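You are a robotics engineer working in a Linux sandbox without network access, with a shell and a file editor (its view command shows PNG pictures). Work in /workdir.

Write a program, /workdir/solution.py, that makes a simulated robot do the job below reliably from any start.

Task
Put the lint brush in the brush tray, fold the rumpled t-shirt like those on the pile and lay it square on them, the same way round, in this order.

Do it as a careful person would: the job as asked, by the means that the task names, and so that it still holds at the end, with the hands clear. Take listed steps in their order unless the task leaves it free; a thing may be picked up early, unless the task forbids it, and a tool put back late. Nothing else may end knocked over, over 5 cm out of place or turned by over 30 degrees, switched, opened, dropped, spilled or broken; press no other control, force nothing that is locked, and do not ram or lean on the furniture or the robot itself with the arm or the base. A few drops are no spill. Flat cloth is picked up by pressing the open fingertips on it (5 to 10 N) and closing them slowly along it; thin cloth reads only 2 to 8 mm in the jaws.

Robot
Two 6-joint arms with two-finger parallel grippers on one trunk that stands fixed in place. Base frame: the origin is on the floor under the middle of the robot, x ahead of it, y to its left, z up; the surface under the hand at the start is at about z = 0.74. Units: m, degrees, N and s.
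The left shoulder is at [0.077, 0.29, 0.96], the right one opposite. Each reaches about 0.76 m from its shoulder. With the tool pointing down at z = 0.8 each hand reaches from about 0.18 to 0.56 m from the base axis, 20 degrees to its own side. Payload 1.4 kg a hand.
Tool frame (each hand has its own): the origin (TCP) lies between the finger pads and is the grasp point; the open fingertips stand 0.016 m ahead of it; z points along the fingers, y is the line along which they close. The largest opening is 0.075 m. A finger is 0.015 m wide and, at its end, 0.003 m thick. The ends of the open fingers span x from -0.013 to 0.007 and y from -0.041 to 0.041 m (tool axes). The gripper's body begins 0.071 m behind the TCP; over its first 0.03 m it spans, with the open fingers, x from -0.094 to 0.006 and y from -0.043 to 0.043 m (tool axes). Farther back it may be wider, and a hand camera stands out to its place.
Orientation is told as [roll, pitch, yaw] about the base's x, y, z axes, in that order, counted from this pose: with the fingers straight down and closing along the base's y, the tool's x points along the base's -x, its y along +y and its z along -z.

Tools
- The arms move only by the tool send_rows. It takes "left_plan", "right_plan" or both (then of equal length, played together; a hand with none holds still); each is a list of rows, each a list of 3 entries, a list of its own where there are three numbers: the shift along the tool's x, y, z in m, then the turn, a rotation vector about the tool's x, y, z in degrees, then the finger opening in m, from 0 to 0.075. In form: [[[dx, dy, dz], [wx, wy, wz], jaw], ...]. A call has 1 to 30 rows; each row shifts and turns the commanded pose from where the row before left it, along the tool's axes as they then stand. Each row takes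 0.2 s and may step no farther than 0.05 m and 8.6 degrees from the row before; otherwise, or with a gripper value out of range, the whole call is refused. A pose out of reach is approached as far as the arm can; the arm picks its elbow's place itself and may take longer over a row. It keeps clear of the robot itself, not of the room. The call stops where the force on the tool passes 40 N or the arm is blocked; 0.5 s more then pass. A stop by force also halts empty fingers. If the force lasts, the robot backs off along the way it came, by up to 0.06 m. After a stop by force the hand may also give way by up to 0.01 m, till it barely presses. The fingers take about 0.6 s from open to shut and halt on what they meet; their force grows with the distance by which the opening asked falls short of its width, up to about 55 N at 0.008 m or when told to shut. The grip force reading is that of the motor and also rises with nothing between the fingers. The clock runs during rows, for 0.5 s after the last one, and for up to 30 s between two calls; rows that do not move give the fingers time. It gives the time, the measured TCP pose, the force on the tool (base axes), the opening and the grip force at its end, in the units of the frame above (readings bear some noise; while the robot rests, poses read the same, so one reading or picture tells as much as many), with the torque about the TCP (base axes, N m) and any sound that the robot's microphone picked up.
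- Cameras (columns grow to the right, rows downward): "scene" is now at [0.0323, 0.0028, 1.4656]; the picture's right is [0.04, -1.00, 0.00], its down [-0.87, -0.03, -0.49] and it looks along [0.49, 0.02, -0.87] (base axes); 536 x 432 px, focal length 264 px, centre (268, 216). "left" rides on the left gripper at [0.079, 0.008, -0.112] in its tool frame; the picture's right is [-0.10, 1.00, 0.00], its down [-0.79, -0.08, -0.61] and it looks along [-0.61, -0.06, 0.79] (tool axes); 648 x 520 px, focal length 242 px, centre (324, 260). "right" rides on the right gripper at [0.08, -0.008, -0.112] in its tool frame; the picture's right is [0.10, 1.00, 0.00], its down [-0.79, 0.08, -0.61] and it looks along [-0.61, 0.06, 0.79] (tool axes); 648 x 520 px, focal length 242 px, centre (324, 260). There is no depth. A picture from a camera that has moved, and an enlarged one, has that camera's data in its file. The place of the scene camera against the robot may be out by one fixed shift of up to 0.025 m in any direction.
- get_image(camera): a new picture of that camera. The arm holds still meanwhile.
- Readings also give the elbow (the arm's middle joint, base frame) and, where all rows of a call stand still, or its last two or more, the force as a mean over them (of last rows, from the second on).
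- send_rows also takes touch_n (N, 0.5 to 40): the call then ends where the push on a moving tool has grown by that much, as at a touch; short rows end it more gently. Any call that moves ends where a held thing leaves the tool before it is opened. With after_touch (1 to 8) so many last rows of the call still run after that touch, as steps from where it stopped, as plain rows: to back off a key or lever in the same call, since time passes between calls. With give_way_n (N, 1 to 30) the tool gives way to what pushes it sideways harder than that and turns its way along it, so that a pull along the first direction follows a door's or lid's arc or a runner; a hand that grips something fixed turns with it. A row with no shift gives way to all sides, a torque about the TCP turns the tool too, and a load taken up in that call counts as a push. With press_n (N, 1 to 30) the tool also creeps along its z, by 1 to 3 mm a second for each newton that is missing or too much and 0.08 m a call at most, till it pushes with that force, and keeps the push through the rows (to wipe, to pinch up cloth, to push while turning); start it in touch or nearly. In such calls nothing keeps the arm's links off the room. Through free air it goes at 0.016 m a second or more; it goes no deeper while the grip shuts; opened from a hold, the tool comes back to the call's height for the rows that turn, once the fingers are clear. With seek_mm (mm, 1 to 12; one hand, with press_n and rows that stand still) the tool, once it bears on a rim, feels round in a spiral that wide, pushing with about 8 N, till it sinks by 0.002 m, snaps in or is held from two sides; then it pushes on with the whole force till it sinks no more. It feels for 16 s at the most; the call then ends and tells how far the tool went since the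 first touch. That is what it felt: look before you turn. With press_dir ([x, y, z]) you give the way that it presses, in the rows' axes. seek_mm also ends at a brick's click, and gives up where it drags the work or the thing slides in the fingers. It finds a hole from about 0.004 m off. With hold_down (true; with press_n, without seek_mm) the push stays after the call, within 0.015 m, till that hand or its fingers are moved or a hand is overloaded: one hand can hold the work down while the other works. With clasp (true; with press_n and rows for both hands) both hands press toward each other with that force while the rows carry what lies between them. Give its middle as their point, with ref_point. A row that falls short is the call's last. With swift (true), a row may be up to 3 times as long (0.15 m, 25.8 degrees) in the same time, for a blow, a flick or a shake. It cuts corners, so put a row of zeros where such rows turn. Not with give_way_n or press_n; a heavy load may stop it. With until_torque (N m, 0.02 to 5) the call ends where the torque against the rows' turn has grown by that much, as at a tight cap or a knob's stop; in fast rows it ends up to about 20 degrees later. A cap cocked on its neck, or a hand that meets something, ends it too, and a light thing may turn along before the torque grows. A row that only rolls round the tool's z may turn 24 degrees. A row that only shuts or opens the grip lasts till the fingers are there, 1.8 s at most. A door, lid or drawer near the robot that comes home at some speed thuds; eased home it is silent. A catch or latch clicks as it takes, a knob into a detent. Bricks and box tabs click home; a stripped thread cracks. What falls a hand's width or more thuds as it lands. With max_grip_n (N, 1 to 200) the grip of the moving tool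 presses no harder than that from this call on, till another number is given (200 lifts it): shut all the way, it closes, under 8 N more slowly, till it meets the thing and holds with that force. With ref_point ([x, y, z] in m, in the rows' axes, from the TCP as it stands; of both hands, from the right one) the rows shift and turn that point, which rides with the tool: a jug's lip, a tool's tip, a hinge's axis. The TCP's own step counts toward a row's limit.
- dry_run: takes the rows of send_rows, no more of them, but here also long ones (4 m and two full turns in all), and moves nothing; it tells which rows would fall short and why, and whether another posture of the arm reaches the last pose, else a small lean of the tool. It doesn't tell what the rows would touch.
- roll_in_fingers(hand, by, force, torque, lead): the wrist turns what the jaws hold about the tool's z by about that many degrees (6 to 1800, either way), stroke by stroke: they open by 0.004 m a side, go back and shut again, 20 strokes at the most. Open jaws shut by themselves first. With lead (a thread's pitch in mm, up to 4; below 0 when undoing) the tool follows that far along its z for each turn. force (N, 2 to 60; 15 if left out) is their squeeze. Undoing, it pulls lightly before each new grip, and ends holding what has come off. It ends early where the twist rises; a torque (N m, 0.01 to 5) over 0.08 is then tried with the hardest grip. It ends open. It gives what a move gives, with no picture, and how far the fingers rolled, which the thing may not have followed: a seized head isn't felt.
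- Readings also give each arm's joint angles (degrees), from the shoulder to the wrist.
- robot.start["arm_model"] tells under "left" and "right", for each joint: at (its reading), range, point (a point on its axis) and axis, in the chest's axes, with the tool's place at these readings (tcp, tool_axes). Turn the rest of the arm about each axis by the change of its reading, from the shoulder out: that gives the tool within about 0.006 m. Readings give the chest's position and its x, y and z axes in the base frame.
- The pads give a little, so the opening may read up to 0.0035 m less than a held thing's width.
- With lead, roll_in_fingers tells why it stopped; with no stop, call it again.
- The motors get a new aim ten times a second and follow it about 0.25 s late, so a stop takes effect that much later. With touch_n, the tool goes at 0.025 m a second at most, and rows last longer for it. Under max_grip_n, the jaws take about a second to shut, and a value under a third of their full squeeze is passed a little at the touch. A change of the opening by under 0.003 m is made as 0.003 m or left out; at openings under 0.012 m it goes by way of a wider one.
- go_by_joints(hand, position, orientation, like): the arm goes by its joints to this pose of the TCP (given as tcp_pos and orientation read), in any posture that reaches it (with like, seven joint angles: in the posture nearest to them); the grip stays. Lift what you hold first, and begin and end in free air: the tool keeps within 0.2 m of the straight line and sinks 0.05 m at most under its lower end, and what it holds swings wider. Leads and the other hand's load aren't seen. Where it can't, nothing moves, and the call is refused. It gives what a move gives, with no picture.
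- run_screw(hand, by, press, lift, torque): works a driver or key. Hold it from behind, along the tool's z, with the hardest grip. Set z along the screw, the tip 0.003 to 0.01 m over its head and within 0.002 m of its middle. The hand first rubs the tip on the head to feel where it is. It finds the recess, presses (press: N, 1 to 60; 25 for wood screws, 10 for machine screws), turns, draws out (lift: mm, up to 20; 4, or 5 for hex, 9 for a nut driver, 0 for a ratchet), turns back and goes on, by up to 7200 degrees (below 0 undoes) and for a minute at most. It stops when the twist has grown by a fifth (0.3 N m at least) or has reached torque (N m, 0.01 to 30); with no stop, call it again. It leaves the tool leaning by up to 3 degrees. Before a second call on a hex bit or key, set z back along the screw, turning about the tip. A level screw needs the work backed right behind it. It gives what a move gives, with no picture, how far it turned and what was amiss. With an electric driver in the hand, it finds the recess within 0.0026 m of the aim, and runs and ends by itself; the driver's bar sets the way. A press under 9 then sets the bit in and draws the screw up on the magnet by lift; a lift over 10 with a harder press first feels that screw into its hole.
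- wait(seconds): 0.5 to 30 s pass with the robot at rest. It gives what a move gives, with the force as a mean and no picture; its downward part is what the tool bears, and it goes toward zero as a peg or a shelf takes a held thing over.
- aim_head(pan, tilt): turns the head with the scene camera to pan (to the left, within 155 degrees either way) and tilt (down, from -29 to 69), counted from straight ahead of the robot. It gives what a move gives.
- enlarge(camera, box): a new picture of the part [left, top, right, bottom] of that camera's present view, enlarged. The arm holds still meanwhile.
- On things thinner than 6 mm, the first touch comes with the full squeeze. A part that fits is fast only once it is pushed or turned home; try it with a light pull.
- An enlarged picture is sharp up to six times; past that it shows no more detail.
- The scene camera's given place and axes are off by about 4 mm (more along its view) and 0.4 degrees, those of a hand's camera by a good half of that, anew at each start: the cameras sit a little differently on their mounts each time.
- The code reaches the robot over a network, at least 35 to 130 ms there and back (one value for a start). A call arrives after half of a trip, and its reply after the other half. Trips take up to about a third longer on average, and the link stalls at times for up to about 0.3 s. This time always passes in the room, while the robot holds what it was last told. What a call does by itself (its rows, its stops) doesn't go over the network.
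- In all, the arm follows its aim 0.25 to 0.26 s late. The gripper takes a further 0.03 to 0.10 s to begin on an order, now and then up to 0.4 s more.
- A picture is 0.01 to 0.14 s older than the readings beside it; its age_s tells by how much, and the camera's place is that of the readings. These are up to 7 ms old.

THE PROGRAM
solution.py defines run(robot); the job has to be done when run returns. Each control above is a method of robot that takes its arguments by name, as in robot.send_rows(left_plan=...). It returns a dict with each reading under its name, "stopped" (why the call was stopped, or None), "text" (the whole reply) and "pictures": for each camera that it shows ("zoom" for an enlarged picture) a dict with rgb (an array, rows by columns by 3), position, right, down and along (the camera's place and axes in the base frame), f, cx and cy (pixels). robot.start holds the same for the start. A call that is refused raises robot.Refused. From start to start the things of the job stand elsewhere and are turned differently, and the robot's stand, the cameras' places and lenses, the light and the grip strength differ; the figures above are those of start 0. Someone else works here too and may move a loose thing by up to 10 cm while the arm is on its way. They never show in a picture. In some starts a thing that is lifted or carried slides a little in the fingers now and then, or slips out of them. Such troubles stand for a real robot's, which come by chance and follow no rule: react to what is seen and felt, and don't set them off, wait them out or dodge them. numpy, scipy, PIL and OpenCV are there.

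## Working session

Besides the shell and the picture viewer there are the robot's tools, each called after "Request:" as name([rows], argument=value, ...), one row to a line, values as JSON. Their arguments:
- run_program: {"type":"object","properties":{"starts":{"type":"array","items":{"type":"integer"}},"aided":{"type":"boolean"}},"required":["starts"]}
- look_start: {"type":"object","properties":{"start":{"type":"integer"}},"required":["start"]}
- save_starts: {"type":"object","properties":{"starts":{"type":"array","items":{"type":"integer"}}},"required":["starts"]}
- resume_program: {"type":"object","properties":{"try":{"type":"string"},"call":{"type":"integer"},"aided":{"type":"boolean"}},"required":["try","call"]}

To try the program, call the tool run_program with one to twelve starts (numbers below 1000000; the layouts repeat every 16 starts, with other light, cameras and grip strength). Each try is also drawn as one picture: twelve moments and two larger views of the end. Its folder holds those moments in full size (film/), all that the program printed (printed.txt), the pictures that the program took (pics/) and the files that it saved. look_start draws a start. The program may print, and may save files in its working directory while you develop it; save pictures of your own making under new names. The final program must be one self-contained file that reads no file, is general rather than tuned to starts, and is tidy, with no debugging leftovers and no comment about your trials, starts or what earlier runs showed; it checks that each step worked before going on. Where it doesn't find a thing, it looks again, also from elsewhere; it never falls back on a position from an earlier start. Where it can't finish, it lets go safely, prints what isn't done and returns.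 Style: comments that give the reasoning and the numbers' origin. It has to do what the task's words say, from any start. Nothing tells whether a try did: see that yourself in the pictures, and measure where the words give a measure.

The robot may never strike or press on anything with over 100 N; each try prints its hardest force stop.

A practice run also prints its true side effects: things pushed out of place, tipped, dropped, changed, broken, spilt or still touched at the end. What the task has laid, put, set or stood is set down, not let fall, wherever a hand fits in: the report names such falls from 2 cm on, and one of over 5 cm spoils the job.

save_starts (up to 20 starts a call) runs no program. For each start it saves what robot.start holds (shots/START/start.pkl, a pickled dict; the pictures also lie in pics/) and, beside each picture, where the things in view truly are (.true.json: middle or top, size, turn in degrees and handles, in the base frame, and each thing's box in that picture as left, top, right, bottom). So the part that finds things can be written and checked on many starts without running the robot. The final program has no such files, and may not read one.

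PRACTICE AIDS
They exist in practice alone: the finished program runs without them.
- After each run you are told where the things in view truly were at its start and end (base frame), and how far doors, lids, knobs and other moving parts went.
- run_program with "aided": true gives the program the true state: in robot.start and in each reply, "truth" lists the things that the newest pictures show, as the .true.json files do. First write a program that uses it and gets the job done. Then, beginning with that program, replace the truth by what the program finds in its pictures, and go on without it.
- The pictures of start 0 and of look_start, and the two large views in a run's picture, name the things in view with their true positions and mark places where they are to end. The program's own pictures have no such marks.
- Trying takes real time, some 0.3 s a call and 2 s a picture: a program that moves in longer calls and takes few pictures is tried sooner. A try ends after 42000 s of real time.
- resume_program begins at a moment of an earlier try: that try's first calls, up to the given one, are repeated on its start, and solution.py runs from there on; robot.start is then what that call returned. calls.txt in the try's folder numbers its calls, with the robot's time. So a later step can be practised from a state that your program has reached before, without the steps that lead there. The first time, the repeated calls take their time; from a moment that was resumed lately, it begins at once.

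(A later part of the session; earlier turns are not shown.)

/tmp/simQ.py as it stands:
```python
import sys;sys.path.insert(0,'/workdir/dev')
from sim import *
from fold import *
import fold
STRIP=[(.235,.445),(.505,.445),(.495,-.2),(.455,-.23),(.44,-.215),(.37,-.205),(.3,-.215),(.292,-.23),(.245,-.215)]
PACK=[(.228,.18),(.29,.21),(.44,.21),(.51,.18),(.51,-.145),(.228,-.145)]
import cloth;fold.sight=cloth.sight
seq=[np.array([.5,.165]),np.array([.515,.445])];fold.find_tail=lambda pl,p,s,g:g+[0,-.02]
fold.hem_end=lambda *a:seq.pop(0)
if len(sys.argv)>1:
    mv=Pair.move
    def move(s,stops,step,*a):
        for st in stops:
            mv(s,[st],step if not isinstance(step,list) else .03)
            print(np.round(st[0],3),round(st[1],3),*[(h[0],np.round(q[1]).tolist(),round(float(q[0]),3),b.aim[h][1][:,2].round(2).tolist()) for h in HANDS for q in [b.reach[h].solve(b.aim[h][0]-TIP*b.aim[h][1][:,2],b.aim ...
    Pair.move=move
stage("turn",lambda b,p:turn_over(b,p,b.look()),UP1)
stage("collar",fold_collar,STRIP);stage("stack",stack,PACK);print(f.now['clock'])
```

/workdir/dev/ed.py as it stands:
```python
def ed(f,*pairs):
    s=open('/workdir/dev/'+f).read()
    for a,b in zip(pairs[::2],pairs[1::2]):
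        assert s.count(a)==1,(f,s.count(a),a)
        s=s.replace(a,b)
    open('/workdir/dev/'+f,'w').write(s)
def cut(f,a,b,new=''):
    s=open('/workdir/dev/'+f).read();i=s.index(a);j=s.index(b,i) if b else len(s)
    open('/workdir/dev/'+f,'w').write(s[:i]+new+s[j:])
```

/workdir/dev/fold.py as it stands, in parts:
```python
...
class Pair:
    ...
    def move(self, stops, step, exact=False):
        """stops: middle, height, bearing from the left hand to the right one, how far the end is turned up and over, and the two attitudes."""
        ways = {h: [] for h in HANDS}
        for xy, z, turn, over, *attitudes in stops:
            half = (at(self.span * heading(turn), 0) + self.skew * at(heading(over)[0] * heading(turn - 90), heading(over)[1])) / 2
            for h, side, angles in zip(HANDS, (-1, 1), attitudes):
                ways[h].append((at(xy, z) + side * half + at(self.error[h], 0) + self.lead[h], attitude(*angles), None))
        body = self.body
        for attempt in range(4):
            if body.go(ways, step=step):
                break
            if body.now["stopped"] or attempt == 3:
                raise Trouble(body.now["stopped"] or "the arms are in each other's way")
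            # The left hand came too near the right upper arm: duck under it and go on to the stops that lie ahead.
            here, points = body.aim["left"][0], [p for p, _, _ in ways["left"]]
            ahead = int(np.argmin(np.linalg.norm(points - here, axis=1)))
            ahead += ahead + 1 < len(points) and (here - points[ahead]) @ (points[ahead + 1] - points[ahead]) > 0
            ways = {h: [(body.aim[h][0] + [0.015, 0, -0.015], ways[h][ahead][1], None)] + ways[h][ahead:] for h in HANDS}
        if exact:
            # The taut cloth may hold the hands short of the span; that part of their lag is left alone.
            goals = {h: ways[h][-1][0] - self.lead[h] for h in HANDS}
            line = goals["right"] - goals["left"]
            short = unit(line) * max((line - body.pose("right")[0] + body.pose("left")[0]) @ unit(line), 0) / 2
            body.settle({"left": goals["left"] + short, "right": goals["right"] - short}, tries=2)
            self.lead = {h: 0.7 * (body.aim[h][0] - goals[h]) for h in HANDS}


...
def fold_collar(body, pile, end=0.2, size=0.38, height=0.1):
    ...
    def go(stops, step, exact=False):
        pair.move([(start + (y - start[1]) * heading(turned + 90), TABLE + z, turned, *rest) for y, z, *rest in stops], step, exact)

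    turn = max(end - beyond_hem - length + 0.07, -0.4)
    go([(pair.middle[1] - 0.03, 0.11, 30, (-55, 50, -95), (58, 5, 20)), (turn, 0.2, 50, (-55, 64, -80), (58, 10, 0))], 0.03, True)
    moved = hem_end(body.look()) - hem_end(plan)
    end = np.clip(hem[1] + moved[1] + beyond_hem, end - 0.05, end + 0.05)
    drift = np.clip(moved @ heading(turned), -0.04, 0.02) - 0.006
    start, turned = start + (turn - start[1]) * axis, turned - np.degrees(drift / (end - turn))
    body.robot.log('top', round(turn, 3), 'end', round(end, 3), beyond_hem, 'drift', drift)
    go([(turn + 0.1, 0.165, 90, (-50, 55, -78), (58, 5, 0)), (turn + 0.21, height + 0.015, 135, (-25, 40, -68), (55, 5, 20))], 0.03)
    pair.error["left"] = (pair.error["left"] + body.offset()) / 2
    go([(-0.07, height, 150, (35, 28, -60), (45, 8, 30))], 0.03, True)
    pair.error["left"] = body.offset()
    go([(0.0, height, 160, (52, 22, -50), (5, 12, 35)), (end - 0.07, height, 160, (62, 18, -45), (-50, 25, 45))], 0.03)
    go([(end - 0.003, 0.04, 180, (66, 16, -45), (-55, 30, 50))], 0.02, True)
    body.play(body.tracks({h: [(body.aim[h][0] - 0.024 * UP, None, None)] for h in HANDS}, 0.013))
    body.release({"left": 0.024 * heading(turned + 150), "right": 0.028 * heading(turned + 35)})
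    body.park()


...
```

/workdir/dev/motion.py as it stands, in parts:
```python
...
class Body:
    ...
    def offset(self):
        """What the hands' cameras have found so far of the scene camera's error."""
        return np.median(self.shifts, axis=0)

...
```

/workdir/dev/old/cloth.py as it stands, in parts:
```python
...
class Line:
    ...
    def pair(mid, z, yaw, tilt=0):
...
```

```bash
cd /workdir/dev; python3 /tmp/simQ.py v 2>&1 | sed -n '3,16p' | cut -c1-200; sed -n 20,26p fake.py
```

```text
-- collar from call 22
[ 0.38  -0.224] 0.85 ('l', [9.0, 63.0, -14.0], 0.091, [-0.07, -0.76, -0.64]) ('r', [62.0, 90.0, -43.0], 0.059, [0.08, 0.03, -1.0])
CLOSE call 40 -0.004 Lrail-Rupper 6 [[0.28, -0.39, 0.94], [0.5, -0.39, 0.95]]
[ 0.383 -0.4  ] 0.94 ('l', [-33.0, 80.0, -22.0], 0.048, [0.19, -0.98, -0.04]) ('r', [70.0, 91.0, -65.0], 0.053, [0.17, -0.0, -0.98])
CLOSE call 41 -0.01 Lrail-Rupper 3 [[0.27, -0.29, 0.91], [0.49, -0.29, 0.91]]
[ 0.378 -0.3  ] 0.905 ('l', [10.0, 81.0, -21.0], 0.057, [0.17, -0.8, -0.57]) ('r', [69.0, 89.0, -52.0], 0.055, [0.09, -0.0, -1.0])
CLOSE call 42 -0.002 Lrail-Rupper 0 [[0.27, -0.27, 0.91], [0.49, -0.27, 0.9]]
[ 0.372 -0.19 ] 0.855 ('l', [12.0, 87.0, -39.0], 0.122, [0.24, -0.6, -0.77]) ('r', [63.0, 90.0, -36.0], 0.056, [0.08, 0.03, -1.0])
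[ 0.365 -0.07 ] 0.84 ('l', [13.0, 87.0, -90.0], 0.215, [0.23, -0.41, -0.88]) ('r', [65.0, 90.0, -14.0], 0.027, [0.12, 0.07, -0.99])
[ 0.361 -0.001] 0.84 ('l', [19.0, 90.0, -102.0], 0.254, [0.24, -0.29, -0.93]) ('r', [58.0, 90.0, 29.0], 0.029, [0.21, 0.15, -0.97])
[0.353 0.156] 0.84 ('l', [28.0, 83.0, -85.0], 0.328, [0.22, -0.22, -0.95]) ('r', [48.0, 90.0, 94.0], 0.019, [0.3, 0.3, -0.91])
[0.349 0.223] 0.78 ('l', [12.0, 79.0, -68.0], 0.368, [0.19, -0.19, -0.96]) ('r', [31.0, 91.0, 104.0], 0.018, [0.35, 0.42, -0.84])
UNREACH call 48 left 13 [0.213 0.239 0.852] 0.479 [ 10.  28. -26.] 0.04
CLOSE call 48 -0.087 left fore-wall 9 [[0.21, 0.24, 0.76], [0.48, 0.24, 0.77]]
                sl,q,dd=s.reach[h].solve(p,R)
                if sl<.001 or dd<.1 or (np.abs(q-[0,90,0])>[87,87,117]).any(): bad=(h,i,np.round(p,3),round(sl,3),np.round(q),round(dd,2))
                r[h+'_tcp_pos']=list(np.round(p,5));r[h+'_orientation']=list(Rotation.from_matrix(R@DOWN).as_euler('xyz',degrees=True));r[h+'_width']=max(j,.004)
            c=clearance(pose,.035)
            if c[0]<worst[0]: worst=(round(c[0],3),c[1],i,[np.round(pose[h][0],2).tolist() for h in HANDS])
        if bad: print('UNREACH call',s.t,*bad)
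        if worst[0]<.015: print('CLOSE call',s.t,*worst)
```

```bash
cd /workdir/dev; python3 - <<'E'
from ed import *
ed('fold.py','[(body.aim[h][0] + [0.015, 0, -0.015], ways[h][ahead][1], None)] + ways[h][ahead:] for h in HANDS}','[(body.aim[h][0] + duck, None, None)] + ways[h][ahead:] for h, duck in zip(HANDS, ([0.006, 0, -0.02], [0.012, 0, 0]))}',
'''    start, turned = start + (turn''','''    near_x = (start + (end - start[1]) * axis)[0] - pair.span / 2 + body.offset()[0]
    drift = max(drift, 0.238 - near_x)
    lean = np.interp(near_x + drift, [0.24, 0.28], [0, 16])
    start, turned = start + (turn''','(62, 18, -45)','(62, lean + 2, -45)','(66, 16, -45)','(66, lean, -45)')
E
python3 /tmp/simQ.py 2>&1 | sed -n '3,12p' | cut -c1-200
```

```text
-- collar from call 22
CLOSE call 39 -0.004 Lrail-Rupper 8 [[0.28, -0.39, 0.94], [0.5, -0.39, 0.95]]
CLOSE call 40 -0.01 Lrail-Rupper 3 [[0.27, -0.29, 0.91], [0.49, -0.29, 0.91]]
CLOSE call 43 0.005 Lrail-Rcam 10 [[0.25, 0.11, 0.85], [0.47, 0.11, 0.85]]
CLOSE call 44 0.007 Lrail-Rcam 3 [[0.25, 0.21, 0.81], [0.46, 0.21, 0.8]]
CLOSE call 45 0.007 Lrail-Rcam 0 [[0.25, 0.22, 0.8], [0.46, 0.22, 0.79]]
CLOSE call 46 0.007 Lrail-Rcam 1 [[0.25, 0.22, 0.77], [0.46, 0.22, 0.77]]
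CLOSE call 47 0.007 Lrail-Rcam 1 [[0.25, 0.22, 0.77], [0.46, 0.22, 0.77]]
-- stack from call 49
CLOSE call 69 -0.003 Lrail-Rupper 11 [[0.26, -0.36, 0.88], [0.43, -0.52, 0.89]]
```

```bash
cd /workdir/dev; sed -i 's/(62, lean + 2, -45)/(78 - lean, lean + 2, -45)/; s/(66, lean, -45)/(82 - lean, lean, -45)/' fold.py; python3 /tmp/simQ.py 2>&1 | sed -n '3,9p' | cut -c1-200
```

```text
-- collar from call 22
CLOSE call 39 -0.004 Lrail-Rupper 8 [[0.28, -0.39, 0.94], [0.5, -0.39, 0.95]]
CLOSE call 40 -0.01 Lrail-Rupper 3 [[0.27, -0.29, 0.91], [0.49, -0.29, 0.91]]
CLOSE call 43 0.012 Lrail-Rcam 10 [[0.25, 0.11, 0.85], [0.47, 0.11, 0.85]]
-- stack from call 49
CLOSE call 69 -0.003 Lrail-Rupper 11 [[0.26, -0.36, 0.88], [0.43, -0.52, 0.89]]
CLOSE call 70 0.0 Lrail-Rupper 0 [[0.26, -0.35, 0.88], [0.41, -0.52, 0.89]]
```

Request:
run_program(starts=[36,37,38,39,40,41], aided=true)

```text
start 36: the program ran to its end; ended at 304 s after 175 calls; force stops 0; side effects: none; picture: runs/061_start36/film.png
truly, at the start (base frame, m): lint brush middle [0.328, 0.245, 0.752], turned -20.0 degrees; brush tray top [0.735, -0.345, 0.744], turned -103.0 degrees; cleanroom t-shirt middle [0.451, -0.041, 0.754], its own corners (two of the hem, then the upper outer ends) [[0.212, 0.164, 0.742], [0.201, -0.19, 0.764], [0.577, -0.237, 0.743], [0.594, 0.231, 0.747]], the middle of its top edge [0.597, -0.049, 0.77], 44% lying open; folded cleanroom t-shirt middle [0.367, -0.396, 0.769], turned -89.0 degrees; folded cleanroom t-shirt middle [0.385, -0.403, 0.749], turned -91.0 degrees
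truly, at the end (base frame, m): lint brush middle [0.743, -0.316, 0.756], turned -106.0 degrees; brush tray top [0.735, -0.345, 0.744], turned -102.0 degrees; cleanroom t-shirt middle [0.417, -0.187, 0.773], its own corners (two of the hem, then the upper outer ends) [[0.305, 0.103, 0.748], [0.431, 0.106, 0.766], [0.447, -0.278, 0.788], [0.454, -0.289, 0.805]], the middle of its top edge [0.45, -0.346, 0.806], 39% lying open; folded cleanroom t-shirt middle [0.367, -0.396, 0.769], turned -89.0 degrees; folded cleanroom t-shirt middle [0.385, -0.403, 0.749], turned -91.0 degrees
Brush: the fingers missed the brush's handle
Stopped: the arms are in each other's way. Not done: fold the t-shirt; lay it on the pile.

start 37: the program ran to its end; ended at 354 s after 208 calls; force stops 0; side effects: none; picture: runs/061_start37/film.png
truly, at the start (base frame, m): lint brush middle [0.399, 0.276, 0.752], turned 18.0 degrees; cleanroom t-shirt middle [0.451, -0.041, 0.754], its own corners (two of the hem, then the upper outer ends) [[0.212, 0.164, 0.742], [0.201, -0.19, 0.764], [0.577, -0.237, 0.743], [0.594, 0.231, 0.747]], the middle of its top edge [0.597, -0.049, 0.77], 44% lying open; folded cleanroom t-shirt middle [0.367, -0.396, 0.769], turned -89.0 degrees; folded cleanroom t-shirt middle [0.385, -0.403, 0.749], turned -91.0 degrees
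truly, at the end (base frame, m): lint brush middle [0.76, -0.289, 0.756], turned -75.0 degrees; brush tray top [0.753, -0.31, 0.744], turned -78.0 degrees; cleanroom t-shirt middle [0.331, -0.388, 0.794], its own corners (two of the hem, then the upper outer ends) [[0.447, -0.321, 0.785], [0.434, -0.43, 0.79], [0.338, -0.404, 0.787], [0.418, -0.405, 0.787]], the middle of its top edge [0.51, -0.388, 0.781], 27% lying open; folded cleanroom t-shirt middle [0.367, -0.396, 0.769], turned -89.0 degrees; folded cleanroom t-shirt middle [0.385, -0.403, 0.749], turned -91.0 degrees

start 38: the program ran to its end; ended at 345 s after 209 calls; force stops 0; side effects: none; picture: runs/061_start38/film.png
truly, at the start (base frame, m): lint brush middle [0.502, 0.333, 0.752], turned 4.0 degrees; cleanroom t-shirt middle [0.451, -0.041, 0.754], its own corners (two of the hem, then the upper outer ends) [[0.212, 0.164, 0.742], [0.201, -0.19, 0.764], [0.577, -0.237, 0.743], [0.594, 0.231, 0.747]], the middle of its top edge [0.597, -0.049, 0.77], 44% lying open; folded cleanroom t-shirt middle [0.366, -0.396, 0.769], turned -89.0 degrees; folded cleanroom t-shirt middle [0.384, -0.403, 0.749], turned -92.0 degrees
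truly, at the end (base frame, m): lint brush middle [0.712, -0.336, 0.756], turned -70.0 degrees; brush tray top [0.71, -0.353, 0.744], turned -71.0 degrees; cleanroom t-shirt middle [0.346, -0.402, 0.793], its own corners (two of the hem, then the upper outer ends) [[0.436, -0.309, 0.786], [0.451, -0.427, 0.788], [0.343, -0.424, 0.784], [0.43, -0.419, 0.807]], the middle of its top edge [0.529, -0.413, 0.781], 28% lying open; folded cleanroom t-shirt middle [0.366, -0.396, 0.769], turned -89.0 degrees; folded cleanroom t-shirt middle [0.384, -0.403, 0.749], turned -92.0 degrees

start 39: the program ran to its end; ended at 350 s after 205 calls; force stops 0; side effects: none; picture: runs/061_start39/film.png
truly, at the start (base frame, m): lint brush middle [0.441, 0.303, 0.752], turned -21.0 degrees; brush tray top [0.677, -0.358, 0.744], turned -80.0 degrees; cleanroom t-shirt middle [0.451, -0.041, 0.754], its own corners (two of the hem, then the upper outer ends) [[0.212, 0.164, 0.742], [0.201, -0.19, 0.764], [0.577, -0.237, 0.743], [0.594, 0.231, 0.747]], the middle of its top edge [0.597, -0.049, 0.77], 44% lying open; folded cleanroom t-shirt middle [0.367, -0.396, 0.769], turned -89.0 degrees; folded cleanroom t-shirt middle [0.385, -0.403, 0.749], turned -91.0 degrees
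truly, at the end (base frame, m): lint brush middle [0.672, -0.344, 0.756], turned -86.0 degrees; brush tray top [0.676, -0.358, 0.744], turned -80.0 degrees; cleanroom t-shirt middle [0.34, -0.401, 0.794], its own corners (two of the hem, then the upper outer ends) [[0.465, -0.335, 0.788], [0.449, -0.447, 0.791], [0.335, -0.42, 0.784], [0.402, -0.451, 0.818]], the middle of its top edge [0.521, -0.408, 0.781], 27% lying open; folded cleanroom t-shirt middle [0.367, -0.396, 0.769], turned -89.0 degrees; folded cleanroom t-shirt middle [0.385, -0.403, 0.749], turned -91.0 degrees

start 40: the program ran to its end; ended at 345 s after 201 calls; force stops 0; side effects: none; picture: runs/061_start40/film.png
truly, at the start (base frame, m): lint brush middle [0.351, 0.264, 0.752], turned -6.0 degrees; brush tray top [0.753, -0.282, 0.744], turned -85.0 degrees; cleanroom t-shirt middle [0.451, -0.041, 0.754], its own corners (two of the hem, then the upper outer ends) [[0.212, 0.164, 0.742], [0.201, -0.19, 0.764], [0.577, -0.237, 0.743], [0.594, 0.231, 0.747]], the middle of its top edge [0.597, -0.049, 0.77], 44% lying open; folded cleanroom t-shirt middle [0.367, -0.396, 0.769], turned -89.0 degrees; folded cleanroom t-shirt middle [0.385, -0.403, 0.749], turned -91.0 degrees
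truly, at the end (base frame, m): lint brush middle [0.736, -0.281, 0.756], turned -86.0 degrees; brush tray top [0.749, -0.281, 0.744], turned -84.0 degrees; cleanroom t-shirt middle [0.34, -0.401, 0.793], its own corners (two of the hem, then the upper outer ends) [[0.461, -0.334, 0.785], [0.445, -0.446, 0.79], [0.356, -0.4, 0.791], [0.411, -0.447, 0.807]], the middle of its top edge [0.529, -0.4, 0.781], 28% lying open; folded cleanroom t-shirt middle [0.367, -0.396, 0.769], turned -89.0 degrees; folded cleanroom t-shirt middle [0.385, -0.403, 0.749], turned -91.0 degrees

start 41: the program ran to its end; ended at 372 s after 209 calls; force stops 0; side effects: none; picture: runs/061_start41/film.png
truly, at the start (base frame, m): lint brush middle [0.404, 0.315, 0.752], turned -45.0 degrees; cleanroom t-shirt middle [0.451, -0.041, 0.754], its own corners (two of the hem, then the upper outer ends) [[0.212, 0.164, 0.742], [0.201, -0.19, 0.764], [0.577, -0.237, 0.743], [0.594, 0.231, 0.747]], the middle of its top edge [0.597, -0.049, 0.77], 44% lying open; folded cleanroom t-shirt middle [0.367, -0.396, 0.769], turned -89.0 degrees; folded cleanroom t-shirt middle [0.385, -0.403, 0.749], turned -91.0 degrees
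truly, at the end (base frame, m): lint brush middle [0.709, -0.416, 0.756], turned -90.0 degrees; brush tray top [0.696, -0.401, 0.744], turned -85.0 degrees; cleanroom t-shirt middle [0.331, -0.4, 0.794], its own corners (two of the hem, then the upper outer ends) [[0.441, -0.323, 0.785], [0.415, -0.459, 0.789], [0.318, -0.427, 0.784], [0.409, -0.424, 0.784]], the middle of its top edge [0.523, -0.411, 0.781], 28% lying open; folded cleanroom t-shirt middle [0.367, -0.396, 0.769], turned -89.0 degrees; folded cleanroom t-shirt middle [0.385, -0.403, 0.749], turned -91.0 degrees
```

```bash
cd /workdir; ls; cat solution.py; wc -l dev/*.py | tail -60
```

```text
dev
pics
runs
shots
solution.py
start0
view
import sys;sys.path.insert(0,'/workdir/dev')
import dbg,traceback,main
def run(robot):
    robot=dbg.Spy(robot)
    try: main.run(robot)
    except Exception as e: print(repr(e),traceback.format_exc().split('\n')[-6:-3])
    b=main.Body(robot);b.face_table();b.look();b.look((.16,.62,-.6,-.2))
    79 dev/base.py
   157 dev/brush.py
    12 dev/bs.py
    11 dev/c.py
    27 dev/clear.py
   165 dev/cloth.py
   265 dev/core.py
    35 dev/dbg.py
     9 dev/ed.py
    34 dev/fake.py
    19 dev/fin.py
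   207 dev/fold.py
    12 dev/fs.py
     4 dev/j.py
    46 dev/kin.py
    11 dev/lays.py
     5 dev/m.py
    38 dev/main.py
    17 dev/mont.py
   255 dev/motion.py
    81 dev/planD.py
   180 dev/planP.py
   107 dev/planQ.py
    42 dev/planR.py
    38 dev/planU.py
    19 dev/seq.py
   150 dev/shape.py
    38 dev/sights.py
    33 dev/sim.py
    14 dev/sp.py
    18 dev/st.py
    16 dev/stage.py
    18 dev/t1.py
    23 dev/top.py
    14 dev/tow.py
    10 dev/v.py
     9 dev/z.py
     6 dev/zs.py
  2224 total
```

```bash
cd /workdir/dev; cat core.py motion.py main.py
```

```text
import cv2
import numpy as np
from scipy.optimize import least_squares
from scipy.spatial import cKDTree
from scipy.spatial.transform import Rotation

HANDS = ("left", "right")
TABLE = 0.74
TIP = 0.016
DOWN = np.diag([-1.0, 1.0, -1.0])
UP = np.array([0.0, 0.0, 1.0])


class Trouble(Exception):
    pass


def unit(v):
    v = np.asarray(v, float)
    return v / np.linalg.norm(v)


def heading(deg):
    return np.array([np.cos(np.radians(deg)), np.sin(np.radians(deg))])


def bearing(v):
    return float(np.degrees(np.arctan2(v[1], v[0])))


def wrap(deg, period=360.0):
    return (deg + period / 2) % period - period / 2


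def at(xy, z):
    return np.array([xy[0], xy[1], z], float)


def spin(rotvec):
    return cv2.Rodrigues(np.asarray(rotvec, float))[0]


def tilt(lean, toward):
    """The turn that swings downward fingers by so many degrees toward a bearing."""
    dx, dy = heading(toward)
    return spin(np.radians(lean) * np.array([dy, -dx, 0.0]))


def attitude(yaw, lean=0.0, toward=0.0):
    """Fingers down, turned by yaw, then leaned so that they point toward a bearing."""
    return tilt(lean, toward) @ spin(np.radians(yaw) * UP) @ DOWN


class Reach:
    """Closed-form joint angles of one arm, with its sizes taken from the robot's arm model."""

    def __init__(self, model, chest):
        point = np.array(model["point"]) + chest
        axes = np.array(model["tool_axes"]).T
        self.base = point[0, :2]
        self.shoulder = np.array([np.linalg.norm(point[1, :2] - self.base), point[1, 2]])
        self.upper = np.linalg.norm(point[3] - point[1])
        self.fore = np.linalg.norm(point[4] - point[3])
        wrist = point[6] + axes[:, 2] * ((point[5] - point[6]) @ axes[:, 2])
        self.neck = np.linalg.norm(wrist - point[4])
        self.tool = axes.T @ (np.array(model["tcp"]) + chest - wrist)
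        self.limit = np.array(model["range"])[4:]
        self.bend0 = model["at"][4] - wrap(self._slope(point[4] - point[3]) - self._slope(wrist - point[4], point[4] - point[3]))

    @staticmethod
    def _slope(v, outward=None):
        outward = unit((v if outward is None else outward)[:2])
        return bearing([v[:2] @ outward, v[2]])

    def solve(self, p, R):
        """Stretch left in the arm (m) and the three wrist angles."""
        wrist = p - R @ self.tool
        out = at(unit(wrist[:2] - self.base), 0)
        side = np.cross(UP, out)
        z = R[:, 2]
        u = unit([z @ out, z[2]])
        v = np.array([np.linalg.norm(wrist[:2] - self.base), wrist[2]]) - self.neck * u - self.shoulder
        d = np.linalg.norm(v)
        cos = (d * d + self.fore ** 2 - self.upper ** 2) / (2 * d * self.fore)
        fore = bearing(v) - np.degrees(np.arccos(np.clip(cos, -1, 1)))
        bend = wrap(fore - bearing(u) + self.bend0)
        swing = 90 + np.degrees(np.arcsin(np.clip(z @ side, -1, 1)))
        axis5 = -u[1] * out + u[0] * UP
        roll = np.degrees(np.arctan2(axis5 @ R[:, 1], -axis5 @ R[:, 0]))
        return self.upper + self.fore - d, np.array([bend, swing, roll]), d

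    def slack(self, tip, R):
        """Stretch left in the arm with the fingertips at this pose; below zero it is out of reach."""
        slack, q, d = self.solve(tip - TIP * R[:, 2], R)
        inside = d > 0.13 and np.all(q > self.limit[:, 0] + 4) and np.all(q < self.limit[:, 1] - 4)
        return slack if inside else -1.0

    def toward(self, p):
        return bearing(p[:2] - self.base)

    def leaned(self, tip, R, lean):
        return self.unwound(tip, tilt(lean, self.toward(tip)) @ R)

    def unwound(self, tip, R):
        """The attitude, rolled back as far as the wrist's last joint needs it."""
        for _ in range(3):
            roll = self.solve(tip - TIP * R[:, 2], R)[1][2]
            excess = roll - np.clip(roll, self.limit[2, 0] + 7, self.limit[2, 1] - 7)
            if not excess:
                break
            R = R @ spin(-np.radians(excess) * UP)
        return R

    def lean(self, tip, R):
        """Least outward lean that reaches the pose with stretch to spare, else the best one."""
        spare = np.clip(0.012 + 0.3 * (tip[2] - 0.82), 0.012, 0.045)
        best = -1.0, 0
        for lean in range(0, 121, 3):
            slack = self.slack(tip, self.leaned(tip, R, lean))
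            if slack >= spare:
                return lean
            if slack > best[0] + 0.001:
                best = slack, lean
        return best[1]


# The hand as balls (x, y, z from the fingertips, radius): its camera, the gripper's body and the two ends of its rail.
HAND = np.array([[0.088, 0, -0.137, 0.026], [-0.018, 0, -0.066, 0.056], [-0.077, 0.03, -0.078, 0.033], [-0.077, -0.03, -0.078, 0.033]])
PLATFORM = np.array([0.152, 0.87])


def room(tip, R):
    """How far the hand stays from the platform that the arms stand on."""
    gap = np.maximum((tip + HAND[:, :3] @ R.T)[:, ::2] - PLATFORM, 0)
    return np.min(np.linalg.norm(gap, axis=1) - HAND[:, 3])


def project(pic, points):
    d = np.asarray(points, float) - pic["position"]
    depth = d @ pic["along"]
    return np.stack([pic["cx"] + pic["f"] * (d @ pic["right"]) / depth,
                     pic["cy"] + pic["f"] * (d @ pic["down"]) / depth], -1)


class Plan:
    """The scene picture redrawn as seen from straight above, for things at height z."""
    CELL = 0.002

    def __init__(self, pic, z, area):
        self.pic, self.z, self.area = pic, z, area
        x0, x1, y0, y1 = area
        self.origin = np.array([x1, y1])
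        rows, cols = np.mgrid[:round((x1 - x0) / self.CELL), :round((y1 - y0) / self.CELL)]
        self.xy = self.origin - self.CELL * np.stack([rows, cols], -1)
        uv = project(pic, np.dstack([self.xy, np.full(rows.shape, z)])).astype(np.float32) - 0.5
        h, w = pic["rgb"].shape[:2]
        self.seen = (uv[..., 0] >= 0) & (uv[..., 0] <= w - 1) & (uv[..., 1] >= 0) & (uv[..., 1] <= h - 1)
        self.rgb = cv2.remap(np.ascontiguousarray(pic["rgb"]), uv[..., 0], uv[..., 1], cv2.INTER_LINEAR)
        rgb = cv2.GaussianBlur(self.rgb.astype(np.float32), (0, 0), 0.8) + 4
        grey = rgb.mean(-1)
        table = np.median(rgb[self.seen & (grey >= np.percentile(grey[self.seen], 70))], axis=0)
        r, g, b = np.moveaxis(np.log(rgb / table), -1, 0)
        self.light = np.exp((r + g + b) / 3)
        self.blueness = b - r
        self.redness = r - (g + b) / 2
        self.blue = self.seen & (b - r > 0.28) & (b - g > 0.03)
        self.red = self.seen & (self.redness > 0.55) & (rgb[..., 0] > 1.7 * rgb[..., 1])

    def cell(self, xy):
        return (self.origin - np.asarray(xy)[..., :2]) / self.CELL

    def drawn(self, polygon):
        corners = np.round(self.cell(polygon)[:, ::-1]).astype(np.int32)
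        return cv2.fillPoly(np.zeros(self.seen.shape, np.uint8), [corners], 1) > 0

    def lift(self, xy, z):
        """Where a point drawn at xy really is if it lies at height z."""
        eye = np.asarray(self.pic["position"])
        return eye[:2] + (np.asarray(xy) - eye[:2]) * (eye[2] - z) / (eye[2] - self.z)


def disc(radius):
    n = 2 * round(radius / Plan.CELL) + 1
    return cv2.getStructuringElement(cv2.MORPH_ELLIPSE, (n, n))


def opened(mask, radius):
    return cv2.morphologyEx(mask.astype(np.uint8), cv2.MORPH_OPEN, disc(radius)) > 0


def closed(mask, radius):
    return cv2.morphologyEx(mask.astype(np.uint8), cv2.MORPH_CLOSE, disc(radius)) > 0


def grown(mask, radius):
    return cv2.dilate(mask.astype(np.uint8), disc(radius)) > 0


def blobs(mask, least):
    n, labels, stats, _ = cv2.connectedComponentsWithStats(mask.astype(np.uint8))
    order = np.argsort(-stats[1:, cv2.CC_STAT_AREA]) + 1
    return [labels == i for i in order if stats[i, cv2.CC_STAT_AREA] * Plan.CELL ** 2 >= least]


def filled(mask):
    contours, _ = cv2.findContours(mask.astype(np.uint8), cv2.RETR_EXTERNAL, cv2.CHAIN_APPROX_NONE)
    return cv2.drawContours(np.zeros(mask.shape, np.uint8), contours, -1, 1, -1) > 0


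def box_of(points):
    """Middle, bearing of the long side, length and width of the tightest rectangle."""
    middle, (a, b), angle = cv2.minAreaRect((points * 1000).astype(np.float32))
    if a < b:
        a, b, angle = b, a, angle + 90
    return np.array(middle) / 1000, wrap(angle, 180), a / 1000, b / 1000


BRUSH_TOP = 0.025
PAD_LENGTH = 0.091
PAD_TO_MIDDLE = 0.044


def find_pad(plan):
    """Middle, bearing and length of the brush's red pad, as drawn in the plan."""
    for pad in blobs(opened(plan.red, 0.004), 0.0008):
        centre, yaw, length, width = box_of(plan.xy[pad])
        if 0.06 < length < 0.16 and width < 0.085:
            return centre, yaw, length
    return None


def find_brush(plan):
    """Middle of the brush and the bearing from its handle to its head."""
    dark = plan.seen & (plan.light < 0.3) & ~plan.blue & ~plan.red
    pad = find_pad(plan)
    if pad:
        centre, yaw = plan.lift(pad[0], TABLE + BRUSH_TOP), pad[1]
        rel = plan.lift(plan.xy[dark], TABLE + BRUSH_TOP / 2) - centre
        along, beside = rel @ heading(yaw), np.abs(rel @ heading(yaw + 90))
        handle = along[(np.abs(along) > 0.06) & (np.abs(along) < 0.14) & (beside < 0.018)]
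        if len(handle) > 60:
            yaw = wrap(yaw + 180) if np.median(handle) > 0 else yaw
            return centre - PAD_TO_MIDDLE * heading(yaw), yaw
    # Pad down or on its side the brush is a dark bar, wider at the head.
    for blob in blobs(opened(closed(dark | plan.red, 0.004), 0.005), 0.003):
        points = plan.lift(plan.xy[blob], TABLE + BRUSH_TOP / 2)
        middle, yaw, length, width = box_of(points)
        if 0.16 < length < 0.23 and 0.025 < width < 0.075:
            return middle, yaw if (points.mean(0) - middle) @ heading(yaw) > 0 else wrap(yaw + 180)
    return None


TRAY_RIM = 0.024


def find_tray(plan):
    """Middle, bearing, length and width of the shallow grey tray."""
    around = cv2.GaussianBlur(cv2.dilate(cv2.medianBlur(plan.light, 5), np.ones((71, 71), np.uint8)), (0, 0), 10)
    dull = plan.seen & (plan.light < 0.72 * around) & ~grown(plan.blue, 0.004)
    for blob in blobs(opened(filled(closed(dull, 0.004)), 0.012), 0.015):
        middle, yaw, length, width = box_of(plan.lift(plan.xy[blob], TABLE + TRAY_RIM / 2))
        full = blob.sum() * Plan.CELL ** 2 / (length * width)
        if 0.2 < length < 0.34 and 0.08 < width < 0.18 and full > 0.8 and abs(np.median(plan.redness[blob])) < 0.4:
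            return middle, yaw, length, width
    return None
from core import *

OPEN = 0.075
WORK = (0.18, 0.94, -0.66, 0.49)
LEFTMOST = 0.457


class Grip:
    """A pinch astride an edge: one finger lands on the table, the other on the cloth."""

    def __init__(self, edge, inward, yaw, deep=0.012, opening=0.052, dip=0, lean=0, sweep=0.0, least=0.001):
        self.edge, self.inward, self.xy, self.sweep = edge, inward, edge + deep * inward, sweep * inward
        self.yaw, self.opening, self.dip, self.lean, self.least = yaw, opening, dip, lean, least

    def deepen(self):
        self.xy, self.sweep, self.opening = self.xy + 0.007 * self.inward, self.sweep + 0.007 * self.inward, min(self.opening + 0.012, OPEN)
        self.dip += 2

    def rest(self, spot):
        """The way that the hand still has to go inward while it closes."""
        return self.inward * max((self.xy + self.shift - spot) @ self.inward, 0.001) if np.any(self.sweep) else self.sweep

    def spot(self, shift, R):
        """Where the hand goes and how wide it opens: next to the wall or the platform it stays back and opens wider."""
        xy = self.xy + shift - self.sweep
        if xy[1] + self.opening / 2 > LEFTMOST:
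            return np.array([xy[0], LEFTMOST - self.opening / 2]), self.opening
        while xy[0] < 0.228 or room(at(xy, TABLE - 0.015), R) < 0.014:
            xy = xy + [0.001, 0]
        return xy, min(self.opening + 2 * max((xy - self.xy - shift + self.sweep) @ self.inward, 0), OPEN)


class Body:
    """The robot, moved by fingertip poses in the base frame."""

    def __init__(self, robot):
        self.robot = robot
        self.now = robot.start
        self.reach = {h: Reach(robot.start["arm_model"][h], robot.start["chest position"]) for h in HANDS}
        self.aim = {h: self.pose(h) for h in HANDS}
        self.jaw = {h: min(OPEN, self.width(h)) for h in HANDS}
        self.shifts = [np.zeros(2)]
        self.touch = {}

    def pose(self, hand):
        R = Rotation.from_euler("xyz", self.now[hand + "_orientation"], degrees=True).as_matrix() @ DOWN
        return np.array(self.now[hand + "_tcp_pos"]) + TIP * R[:, 2], R

    def offset(self):
        """What the hands' cameras have found so far of the scene camera's error."""
        return np.median(self.shifts, axis=0)

    def width(self, hand):
        return self.now[hand + "_width"]

    def play(self, tracks, **options):
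        count = len(next(iter(tracks.values())))
        for first in range(0, count, 30):
            plans = {}
            for hand, track in tracks.items():
                p, R = self.aim[hand]
                rows = []
                for p2, R2, jaw in track[first:first + 30]:
                    shift = R.T @ (p2 - p - TIP * (R2[:, 2] - R[:, 2]))
                    turn = Rotation.from_matrix(R.T @ R2).as_rotvec(degrees=True)
                    rows.append([shift.tolist(), turn.tolist(), float(np.clip(jaw, 0, OPEN))])
                    p, R = p2, R2
                plans[hand + "_plan"] = rows
            self.now = self.robot.send_rows(**plans, **options)
            arrived = not self.now["stopped"]
            for hand, track in tracks.items():
                p, R, self.jaw[hand] = track[first:first + 30][-1]
                short = any(key.startswith(hand) and "out of reach" in key for key in self.now)
                self.aim[hand] = self.pose(hand) if self.now["stopped"] or short else (p, R)
                arrived = arrived and np.linalg.norm(self.aim[hand][0] - p) < 0.02 and not (short and "press_n" in options)
            if not arrived:
                return False
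        return True

    def tracks(self, ways, step):
        """Rows through each hand's waypoints (position, attitude, jaw; None keeps the value)."""
        last = {h: (*self.aim[h], self.jaw[h]) for h in ways}
        tracks = {h: [] for h in ways}
        for k in range(len(next(iter(ways.values())))):
            goal = {h: [old if new is None else new for new, old in zip(ways[h][k], last[h])] for h in ways}
            spins = {h: Rotation.from_matrix(last[h][1].T @ goal[h][1]).as_rotvec() for h in ways}
            size = step[k] if isinstance(step, list) else step
            n = max(max(np.linalg.norm(goal[h][0] - last[h][0]) / size, np.degrees(np.linalg.norm(spins[h])) / 8.4) for h in ways)
            n = max(1, int(np.ceil(n - 1e-6)))
            for h in ways:
                p, R, jaw = last[h]
                tracks[h] += [(p + (goal[h][0] - p) * s, R @ spin(spins[h] * s), jaw + (goal[h][2] - jaw) * s)
                              for s in np.arange(1, n + 1) / n]
                last[h] = tracks[h][-1]
        return tracks

    def go(self, ways, step=0.045, rest=0, **options):
        """Move through waypoints, leaning the fingers outward wherever the reach asks for it."""
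        tracks = self.tracks({h: way if isinstance(way, list) else [way] for h, way in ways.items()}, step)
        for h, track in tracks.items():
            reach = self.reach[h]
            leans = np.array([reach.lean(p, R) for p, R, _ in track])
            rows = np.arange(len(track))
            leans = (leans - 5 * np.abs(rows[:, None] - rows)).max(1)
            tracks[h] = [(p, reach.leaned(p, R, lean), jaw) for (p, R, jaw), lean in zip(track, leans)]
        return self.play({h: track + track[-1:] * rest for h, track in self.tracks(tracks, 0.047).items()}, **options)

    def must(self, ways, **how):
        if not self.go(ways, **how):
            raise Trouble(self.now["stopped"] or "a pose was out of reach")

    def settle(self, goals, within=0.003, tries=3):
        """The soft joints stop short of the aim; shift the aim by what is missing."""
        for _ in range(tries):
            miss = {h: goal - self.pose(h)[0] for h, goal in goals.items()}
            miss = {h: m for h, m in miss.items() if np.abs(m).max() >= within}
            if not miss or not self.play({h: [(self.aim[h][0] + np.clip(0.8 * m, -0.015, 0.015), self.aim[h][1], self.jaw[h])] for h, m in miss.items()}):
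                break

    def jaws(self, hands, openings, **options):
        return self.play({h: [(*self.aim[h], jaw) for jaw in openings] for h in hands}, **options)

    def park(self, hands=HANDS):
        homes = {"left": (np.array([0.2, 0.33, 1.005]), attitude(0, 15), OPEN),
                 "right": (np.array([0.18, -0.48, 0.985]), attitude(-50, 10, -50), OPEN)}
        self.go({h: [(homes[h][0] + [0.1, 0, -0.02], *homes[h][1:]), homes[h]] for h in hands})

    def give_up_hold(self):
        """Lower whatever is still held, let go and draw both hands back."""
        holding = [h for h in HANDS if self.jaw[h] < 0.005 and self.width(h) > 0.001]
        if holding:
            self.go({h: (at(np.maximum(self.aim[h][0][:2], [0.27, -1]), TABLE + 0.012), None, None) for h in holding}, step=0.02)
        self.jaws(HANDS, [0.045])
        low = [h for h in HANDS if self.aim[h][0][2] < 0.9]
        if low:
            self.go({h: (at(np.maximum(self.aim[h][0][:2], [0.27, -1]), 0.91), None, None) for h in low})
        for h in sorted(HANDS, key=lambda h: abs(self.aim[h][0][1] - self.reach[h].base[1])):
            self.park([h])

    def face_table(self):
        self.now = self.robot.aim_head(pan=-3, tilt=57)
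        self.view = self.robot.get_image(camera="scene")["pictures"]["scene"]

    def look(self, area=WORK):
        """Plan of the table from an enlarged scene picture that just covers it."""
        corners = [(x, y, TABLE) for x in area[:2] for y in area[2:]]
        uv = project(self.view, corners)
        h, w = self.view["rgb"].shape[:2]
        box = np.r_[np.clip(uv.min(0) - 4, 0, [w, h]), np.clip(uv.max(0) + 4, 0, [w, h])]
        pic = self.robot.enlarge(camera="scene", box=[int(v) for v in box])["pictures"]["zoom"]
        return Plan(dict(pic, position=pic["position"] + np.array([0.004, 0.001, -0.013])), TABLE + 0.005, area)

    def glance(self, hand, xy, z=TABLE + 0.005, size=0.12):
        pic = self.robot.get_image(camera=hand)["pictures"][hand]
        return Plan(pic, z, (xy[0] - size, xy[0] + size, xy[1] - size, xy[1] + size))

    def level(self, hand, xy, grip, surface=TABLE):
        """An attitude that reaches the spot and leans only about the closing line, but for the outer finger's dip."""
        reach = self.reach[hand]
        outward = 1 if abs(wrap(grip.yaw - reach.toward(xy))) < 90 else -1
        options = [reach.unwound(at(xy, surface), tilt(grip.dip, bearing(grip.inward)) @ attitude(grip.yaw, outward * lean, grip.yaw)) for lean in sorted(range(grip.lean or -30, 43, 2), key=abs)]
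        score = [min(reach.slack(at(xy, surface + 0.05), R) - 0.014, reach.slack(at(xy, surface), R) - 0.008,
                     room(at(xy, surface - 0.015), R) - 0.012, 0) for R in options]
        return options[int(np.argmax(score))]

    def hover(self, grips, z=TABLE + 0.045):
        """Bring the hands over their spots, well clear of the platform that the arms stand on."""
        ways = {}
        for h, (xy, R, opening) in grips.items():
            p = self.aim[h][0]
            ways[h] = [(np.array([max(p[0], 0.3, xy[0] - 0.05), p[1], min(p[2], 0.95)]), None, opening),
                       (np.array([max(xy[0] - 0.01, 0.25), xy[1] + 0.13 * (self.reach[h].base[1] - xy[1]), z + 0.05]), R, None), (at(xy, z), R, None)]
        self.must(ways)

    def pinch(self, spots, surface=TABLE, force=6, openings={}, sweeps={}):
        """Press the hovering, open fingertips on the cloth and close them."""
        above = {}
        for h, xy in spots.items():
            R = self.aim[h][1]
            above[h] = at(xy - 0.025 * R[:2, 2], surface + 0.022 + abs(R[2, 1]) * self.jaw[h] / 2 + max(0.013 * R[2, 0], 0))
        self.play(self.tracks({h: [(above[h] + self.aim[h][0] - self.pose(h)[0], None, openings.get(h))] for h in spots}, 0.03))
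        self.settle(above, tries=2)
        self.play(self.tracks({h: [(self.aim[h][0] - 0.024 * UP, None, None)] for h in spots}, 0.013))
        if any(self.pose(h)[0][2] > surface + 0.025 and self.pose(h)[0][1] < -0.2 for h in spots):
            self.play(self.tracks({h: [(self.aim[h][0] + 0.06 * UP, None, None)] for h in spots}, 0.03))
            return False
        miss = {}
        for h, xy in spots.items():
            miss[h] = 1.4 * self.astray(h, xy, 0.014)
            if room(self.aim[h][0] + miss[h] - 0.02 * UP, self.aim[h][1]) < 0.012 and miss[h][0] < 0:
                del miss[h]
        goals = {h: spots[h] + sweep for h, sweep in sweeps.items() if np.any(sweep)}
        self.press_shut(list(spots), force, miss=miss, goals=goals)
        return True

    def astray(self, hand, xy, most):
        """What the fingertips lack to a spot, along the line on which they close."""
        p, R = self.pose(hand)
        line = unit(at(R[:2, 1], 0))
        return line * np.clip((at(xy, 0) - p) @ line, -most, most)

    def press_shut(self, hands, force, lift=0.07, miss={}, goals={}):
        """Press the open fingertips down, close them slowly and lift."""
        down = unit(sum(-self.aim[h][1][2] for h in hands))
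        press = dict(press_n=force, press_dir=down.tolist(), max_grip_n=35)

        def close(rows, shifts, **how):
            """Each row: the part of the sideways shift made, and the part of the way to a gap of 14 mm (above 1: shut)."""
            tracks = {}
            for h in hands:
                (p, R), wide = self.aim[h], self.jaw[h] - 0.014
                # The lower finger of a dipped hand would rise off the table as it closes: the hand sinks by as much.
                tracks[h] = [(p + shift * shifts.get(h, 0) - (0.0002 * (i + 1) + shut * wide / 2 * abs(R[2, 1])) * UP, R, 0 if shut > 1 else self.jaw[h] - shut * wide)
                             for i, (shift, shut) in enumerate(rows)]
            if self.play(tracks, **how):
                return True
            self.jaw.update({h: min(self.width(h), OPEN) for h in hands})
            return False

        still, shut = [(0, 0)] * 4, [(1, 1.1)] * 3
        if goals:
            # The finger on the table sticks and would draw the hand off the cloth: close by thirds and steer against it.
            first = {h: self.pose(h)[0][:2] for h in goals}
            lead = {h: miss.get(h, 0) + 0.01 * at(unit(goals[h] - first[h]), 0) + self.astray(h, goals[h], 0.03) / 3 for h in goals}
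            close(still + [(0.5, 0), (1, 0.12), (1, 0.33)], {**miss, **lead}, **press)
            for part, rest in ((0.67, 0.5), (1, 1)):
                close([(0.7, 0.1 * rest), (1, 0.5 * rest), (1, rest)], {h: 1.5 * self.astray(h, first[h] + part * (goals[h] - first[h]), 0.014) for h in goals})
            done = close(shut, {})
        else:
            done = close(still + [(0.55, 0.375), (1, 0.69), (1, 1)] + shut, miss, **press)
        # Cloth that gives between the fingers can end the call early, as if it had been lost: press again and finish.
        for _ in range(2):
            done = done or close(still[1:] + [(0, 1)] + shut, {}, **press)
        self.touch.update({h: self.pose(h)[0] for h in hands})
        self.play(self.tracks({h: [(self.aim[h][0] + lift * UP, None, 0)] for h in hands}, 0.035))
        low = [h for h in hands if self.pose(h)[0][2] < self.touch[h][2] + 0.012]
        if low:
            self.play({h: [(self.aim[h][0] + 0.03 * UP, self.aim[h][1], 0)] for h in low})
        for h in hands:
            p, R = self.aim[h]
            crept = R @ down
            self.aim[h] = p + crept * (self.pose(h)[0][2] + 0.003 - p[2]) / crept[2], R

    def release(self, sweeps, opening=0.025):
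        """Open, brush the edge that stood in the jaws flat by the given sweep, and draw back."""
        ways = {}
        for h, sweep in sweeps.items():
            p, R = self.aim[h]
            away = unit(UP - R[:, 2])
            swept = p + at(sweep, 0.002)
            if min(room(swept + s * away, R) for s in (0.04, 0.09)) < 0.015:
                away = UP
            ways[h] = [(p + 0.0005 * UP, R, opening), (p + 0.001 * UP, R, opening), (swept, R, opening),
                       (swept + 0.04 * away, R, opening), (swept + 0.09 * away, R, opening)]
        self.go(ways, step=[0.02, 0.02, 0.012, 0.02, 0.045])
from fold import *


def lay_out(body, pile):
    spread(body, pile)
    face_up = True
    for turns in range(7):
        body.robot.state(body, f'down{turns}')
        plan = body.look()
        lay = Lay(plan, pile)
        body.robot.log('lay', lay.face_up, lay.neat(), {k: round(float(v), 3) for k, v in lay.measures.items()})
        face_up = lay.face_up or not face_up
        if turns and not face_up and (lay.neat() or turns > 3 and lay.collar is not None):
            return lay
        turn_over(body, pile, plan)
    raise Trouble("the t-shirt doesn't come to lie flat")


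def run(robot):
    body = Body(robot)
    left = ["put the brush in its tray", "fold the t-shirt", "lay it on the pile"]
    try:
        body.face_table()
        body.park()
        stow_brush(body)
        left.pop(0)
        pile = body.pile = Pile(body.look())
        body.robot.state(body, 'brush')
        fold_far(body, pile, lay_out(body, pile))
        body.robot.state(body, 'strip')
        fold_collar(body, pile)
        body.robot.state(body, 'packet')
        left.pop(0)
        stack(body, pile)
        body.robot.state(body, 'done')
    except (Trouble, robot.Refused) as trouble:
        body.give_up_hold()
        print(f"Stopped: {trouble}. Not done: {'; '.join(left)}.")
```

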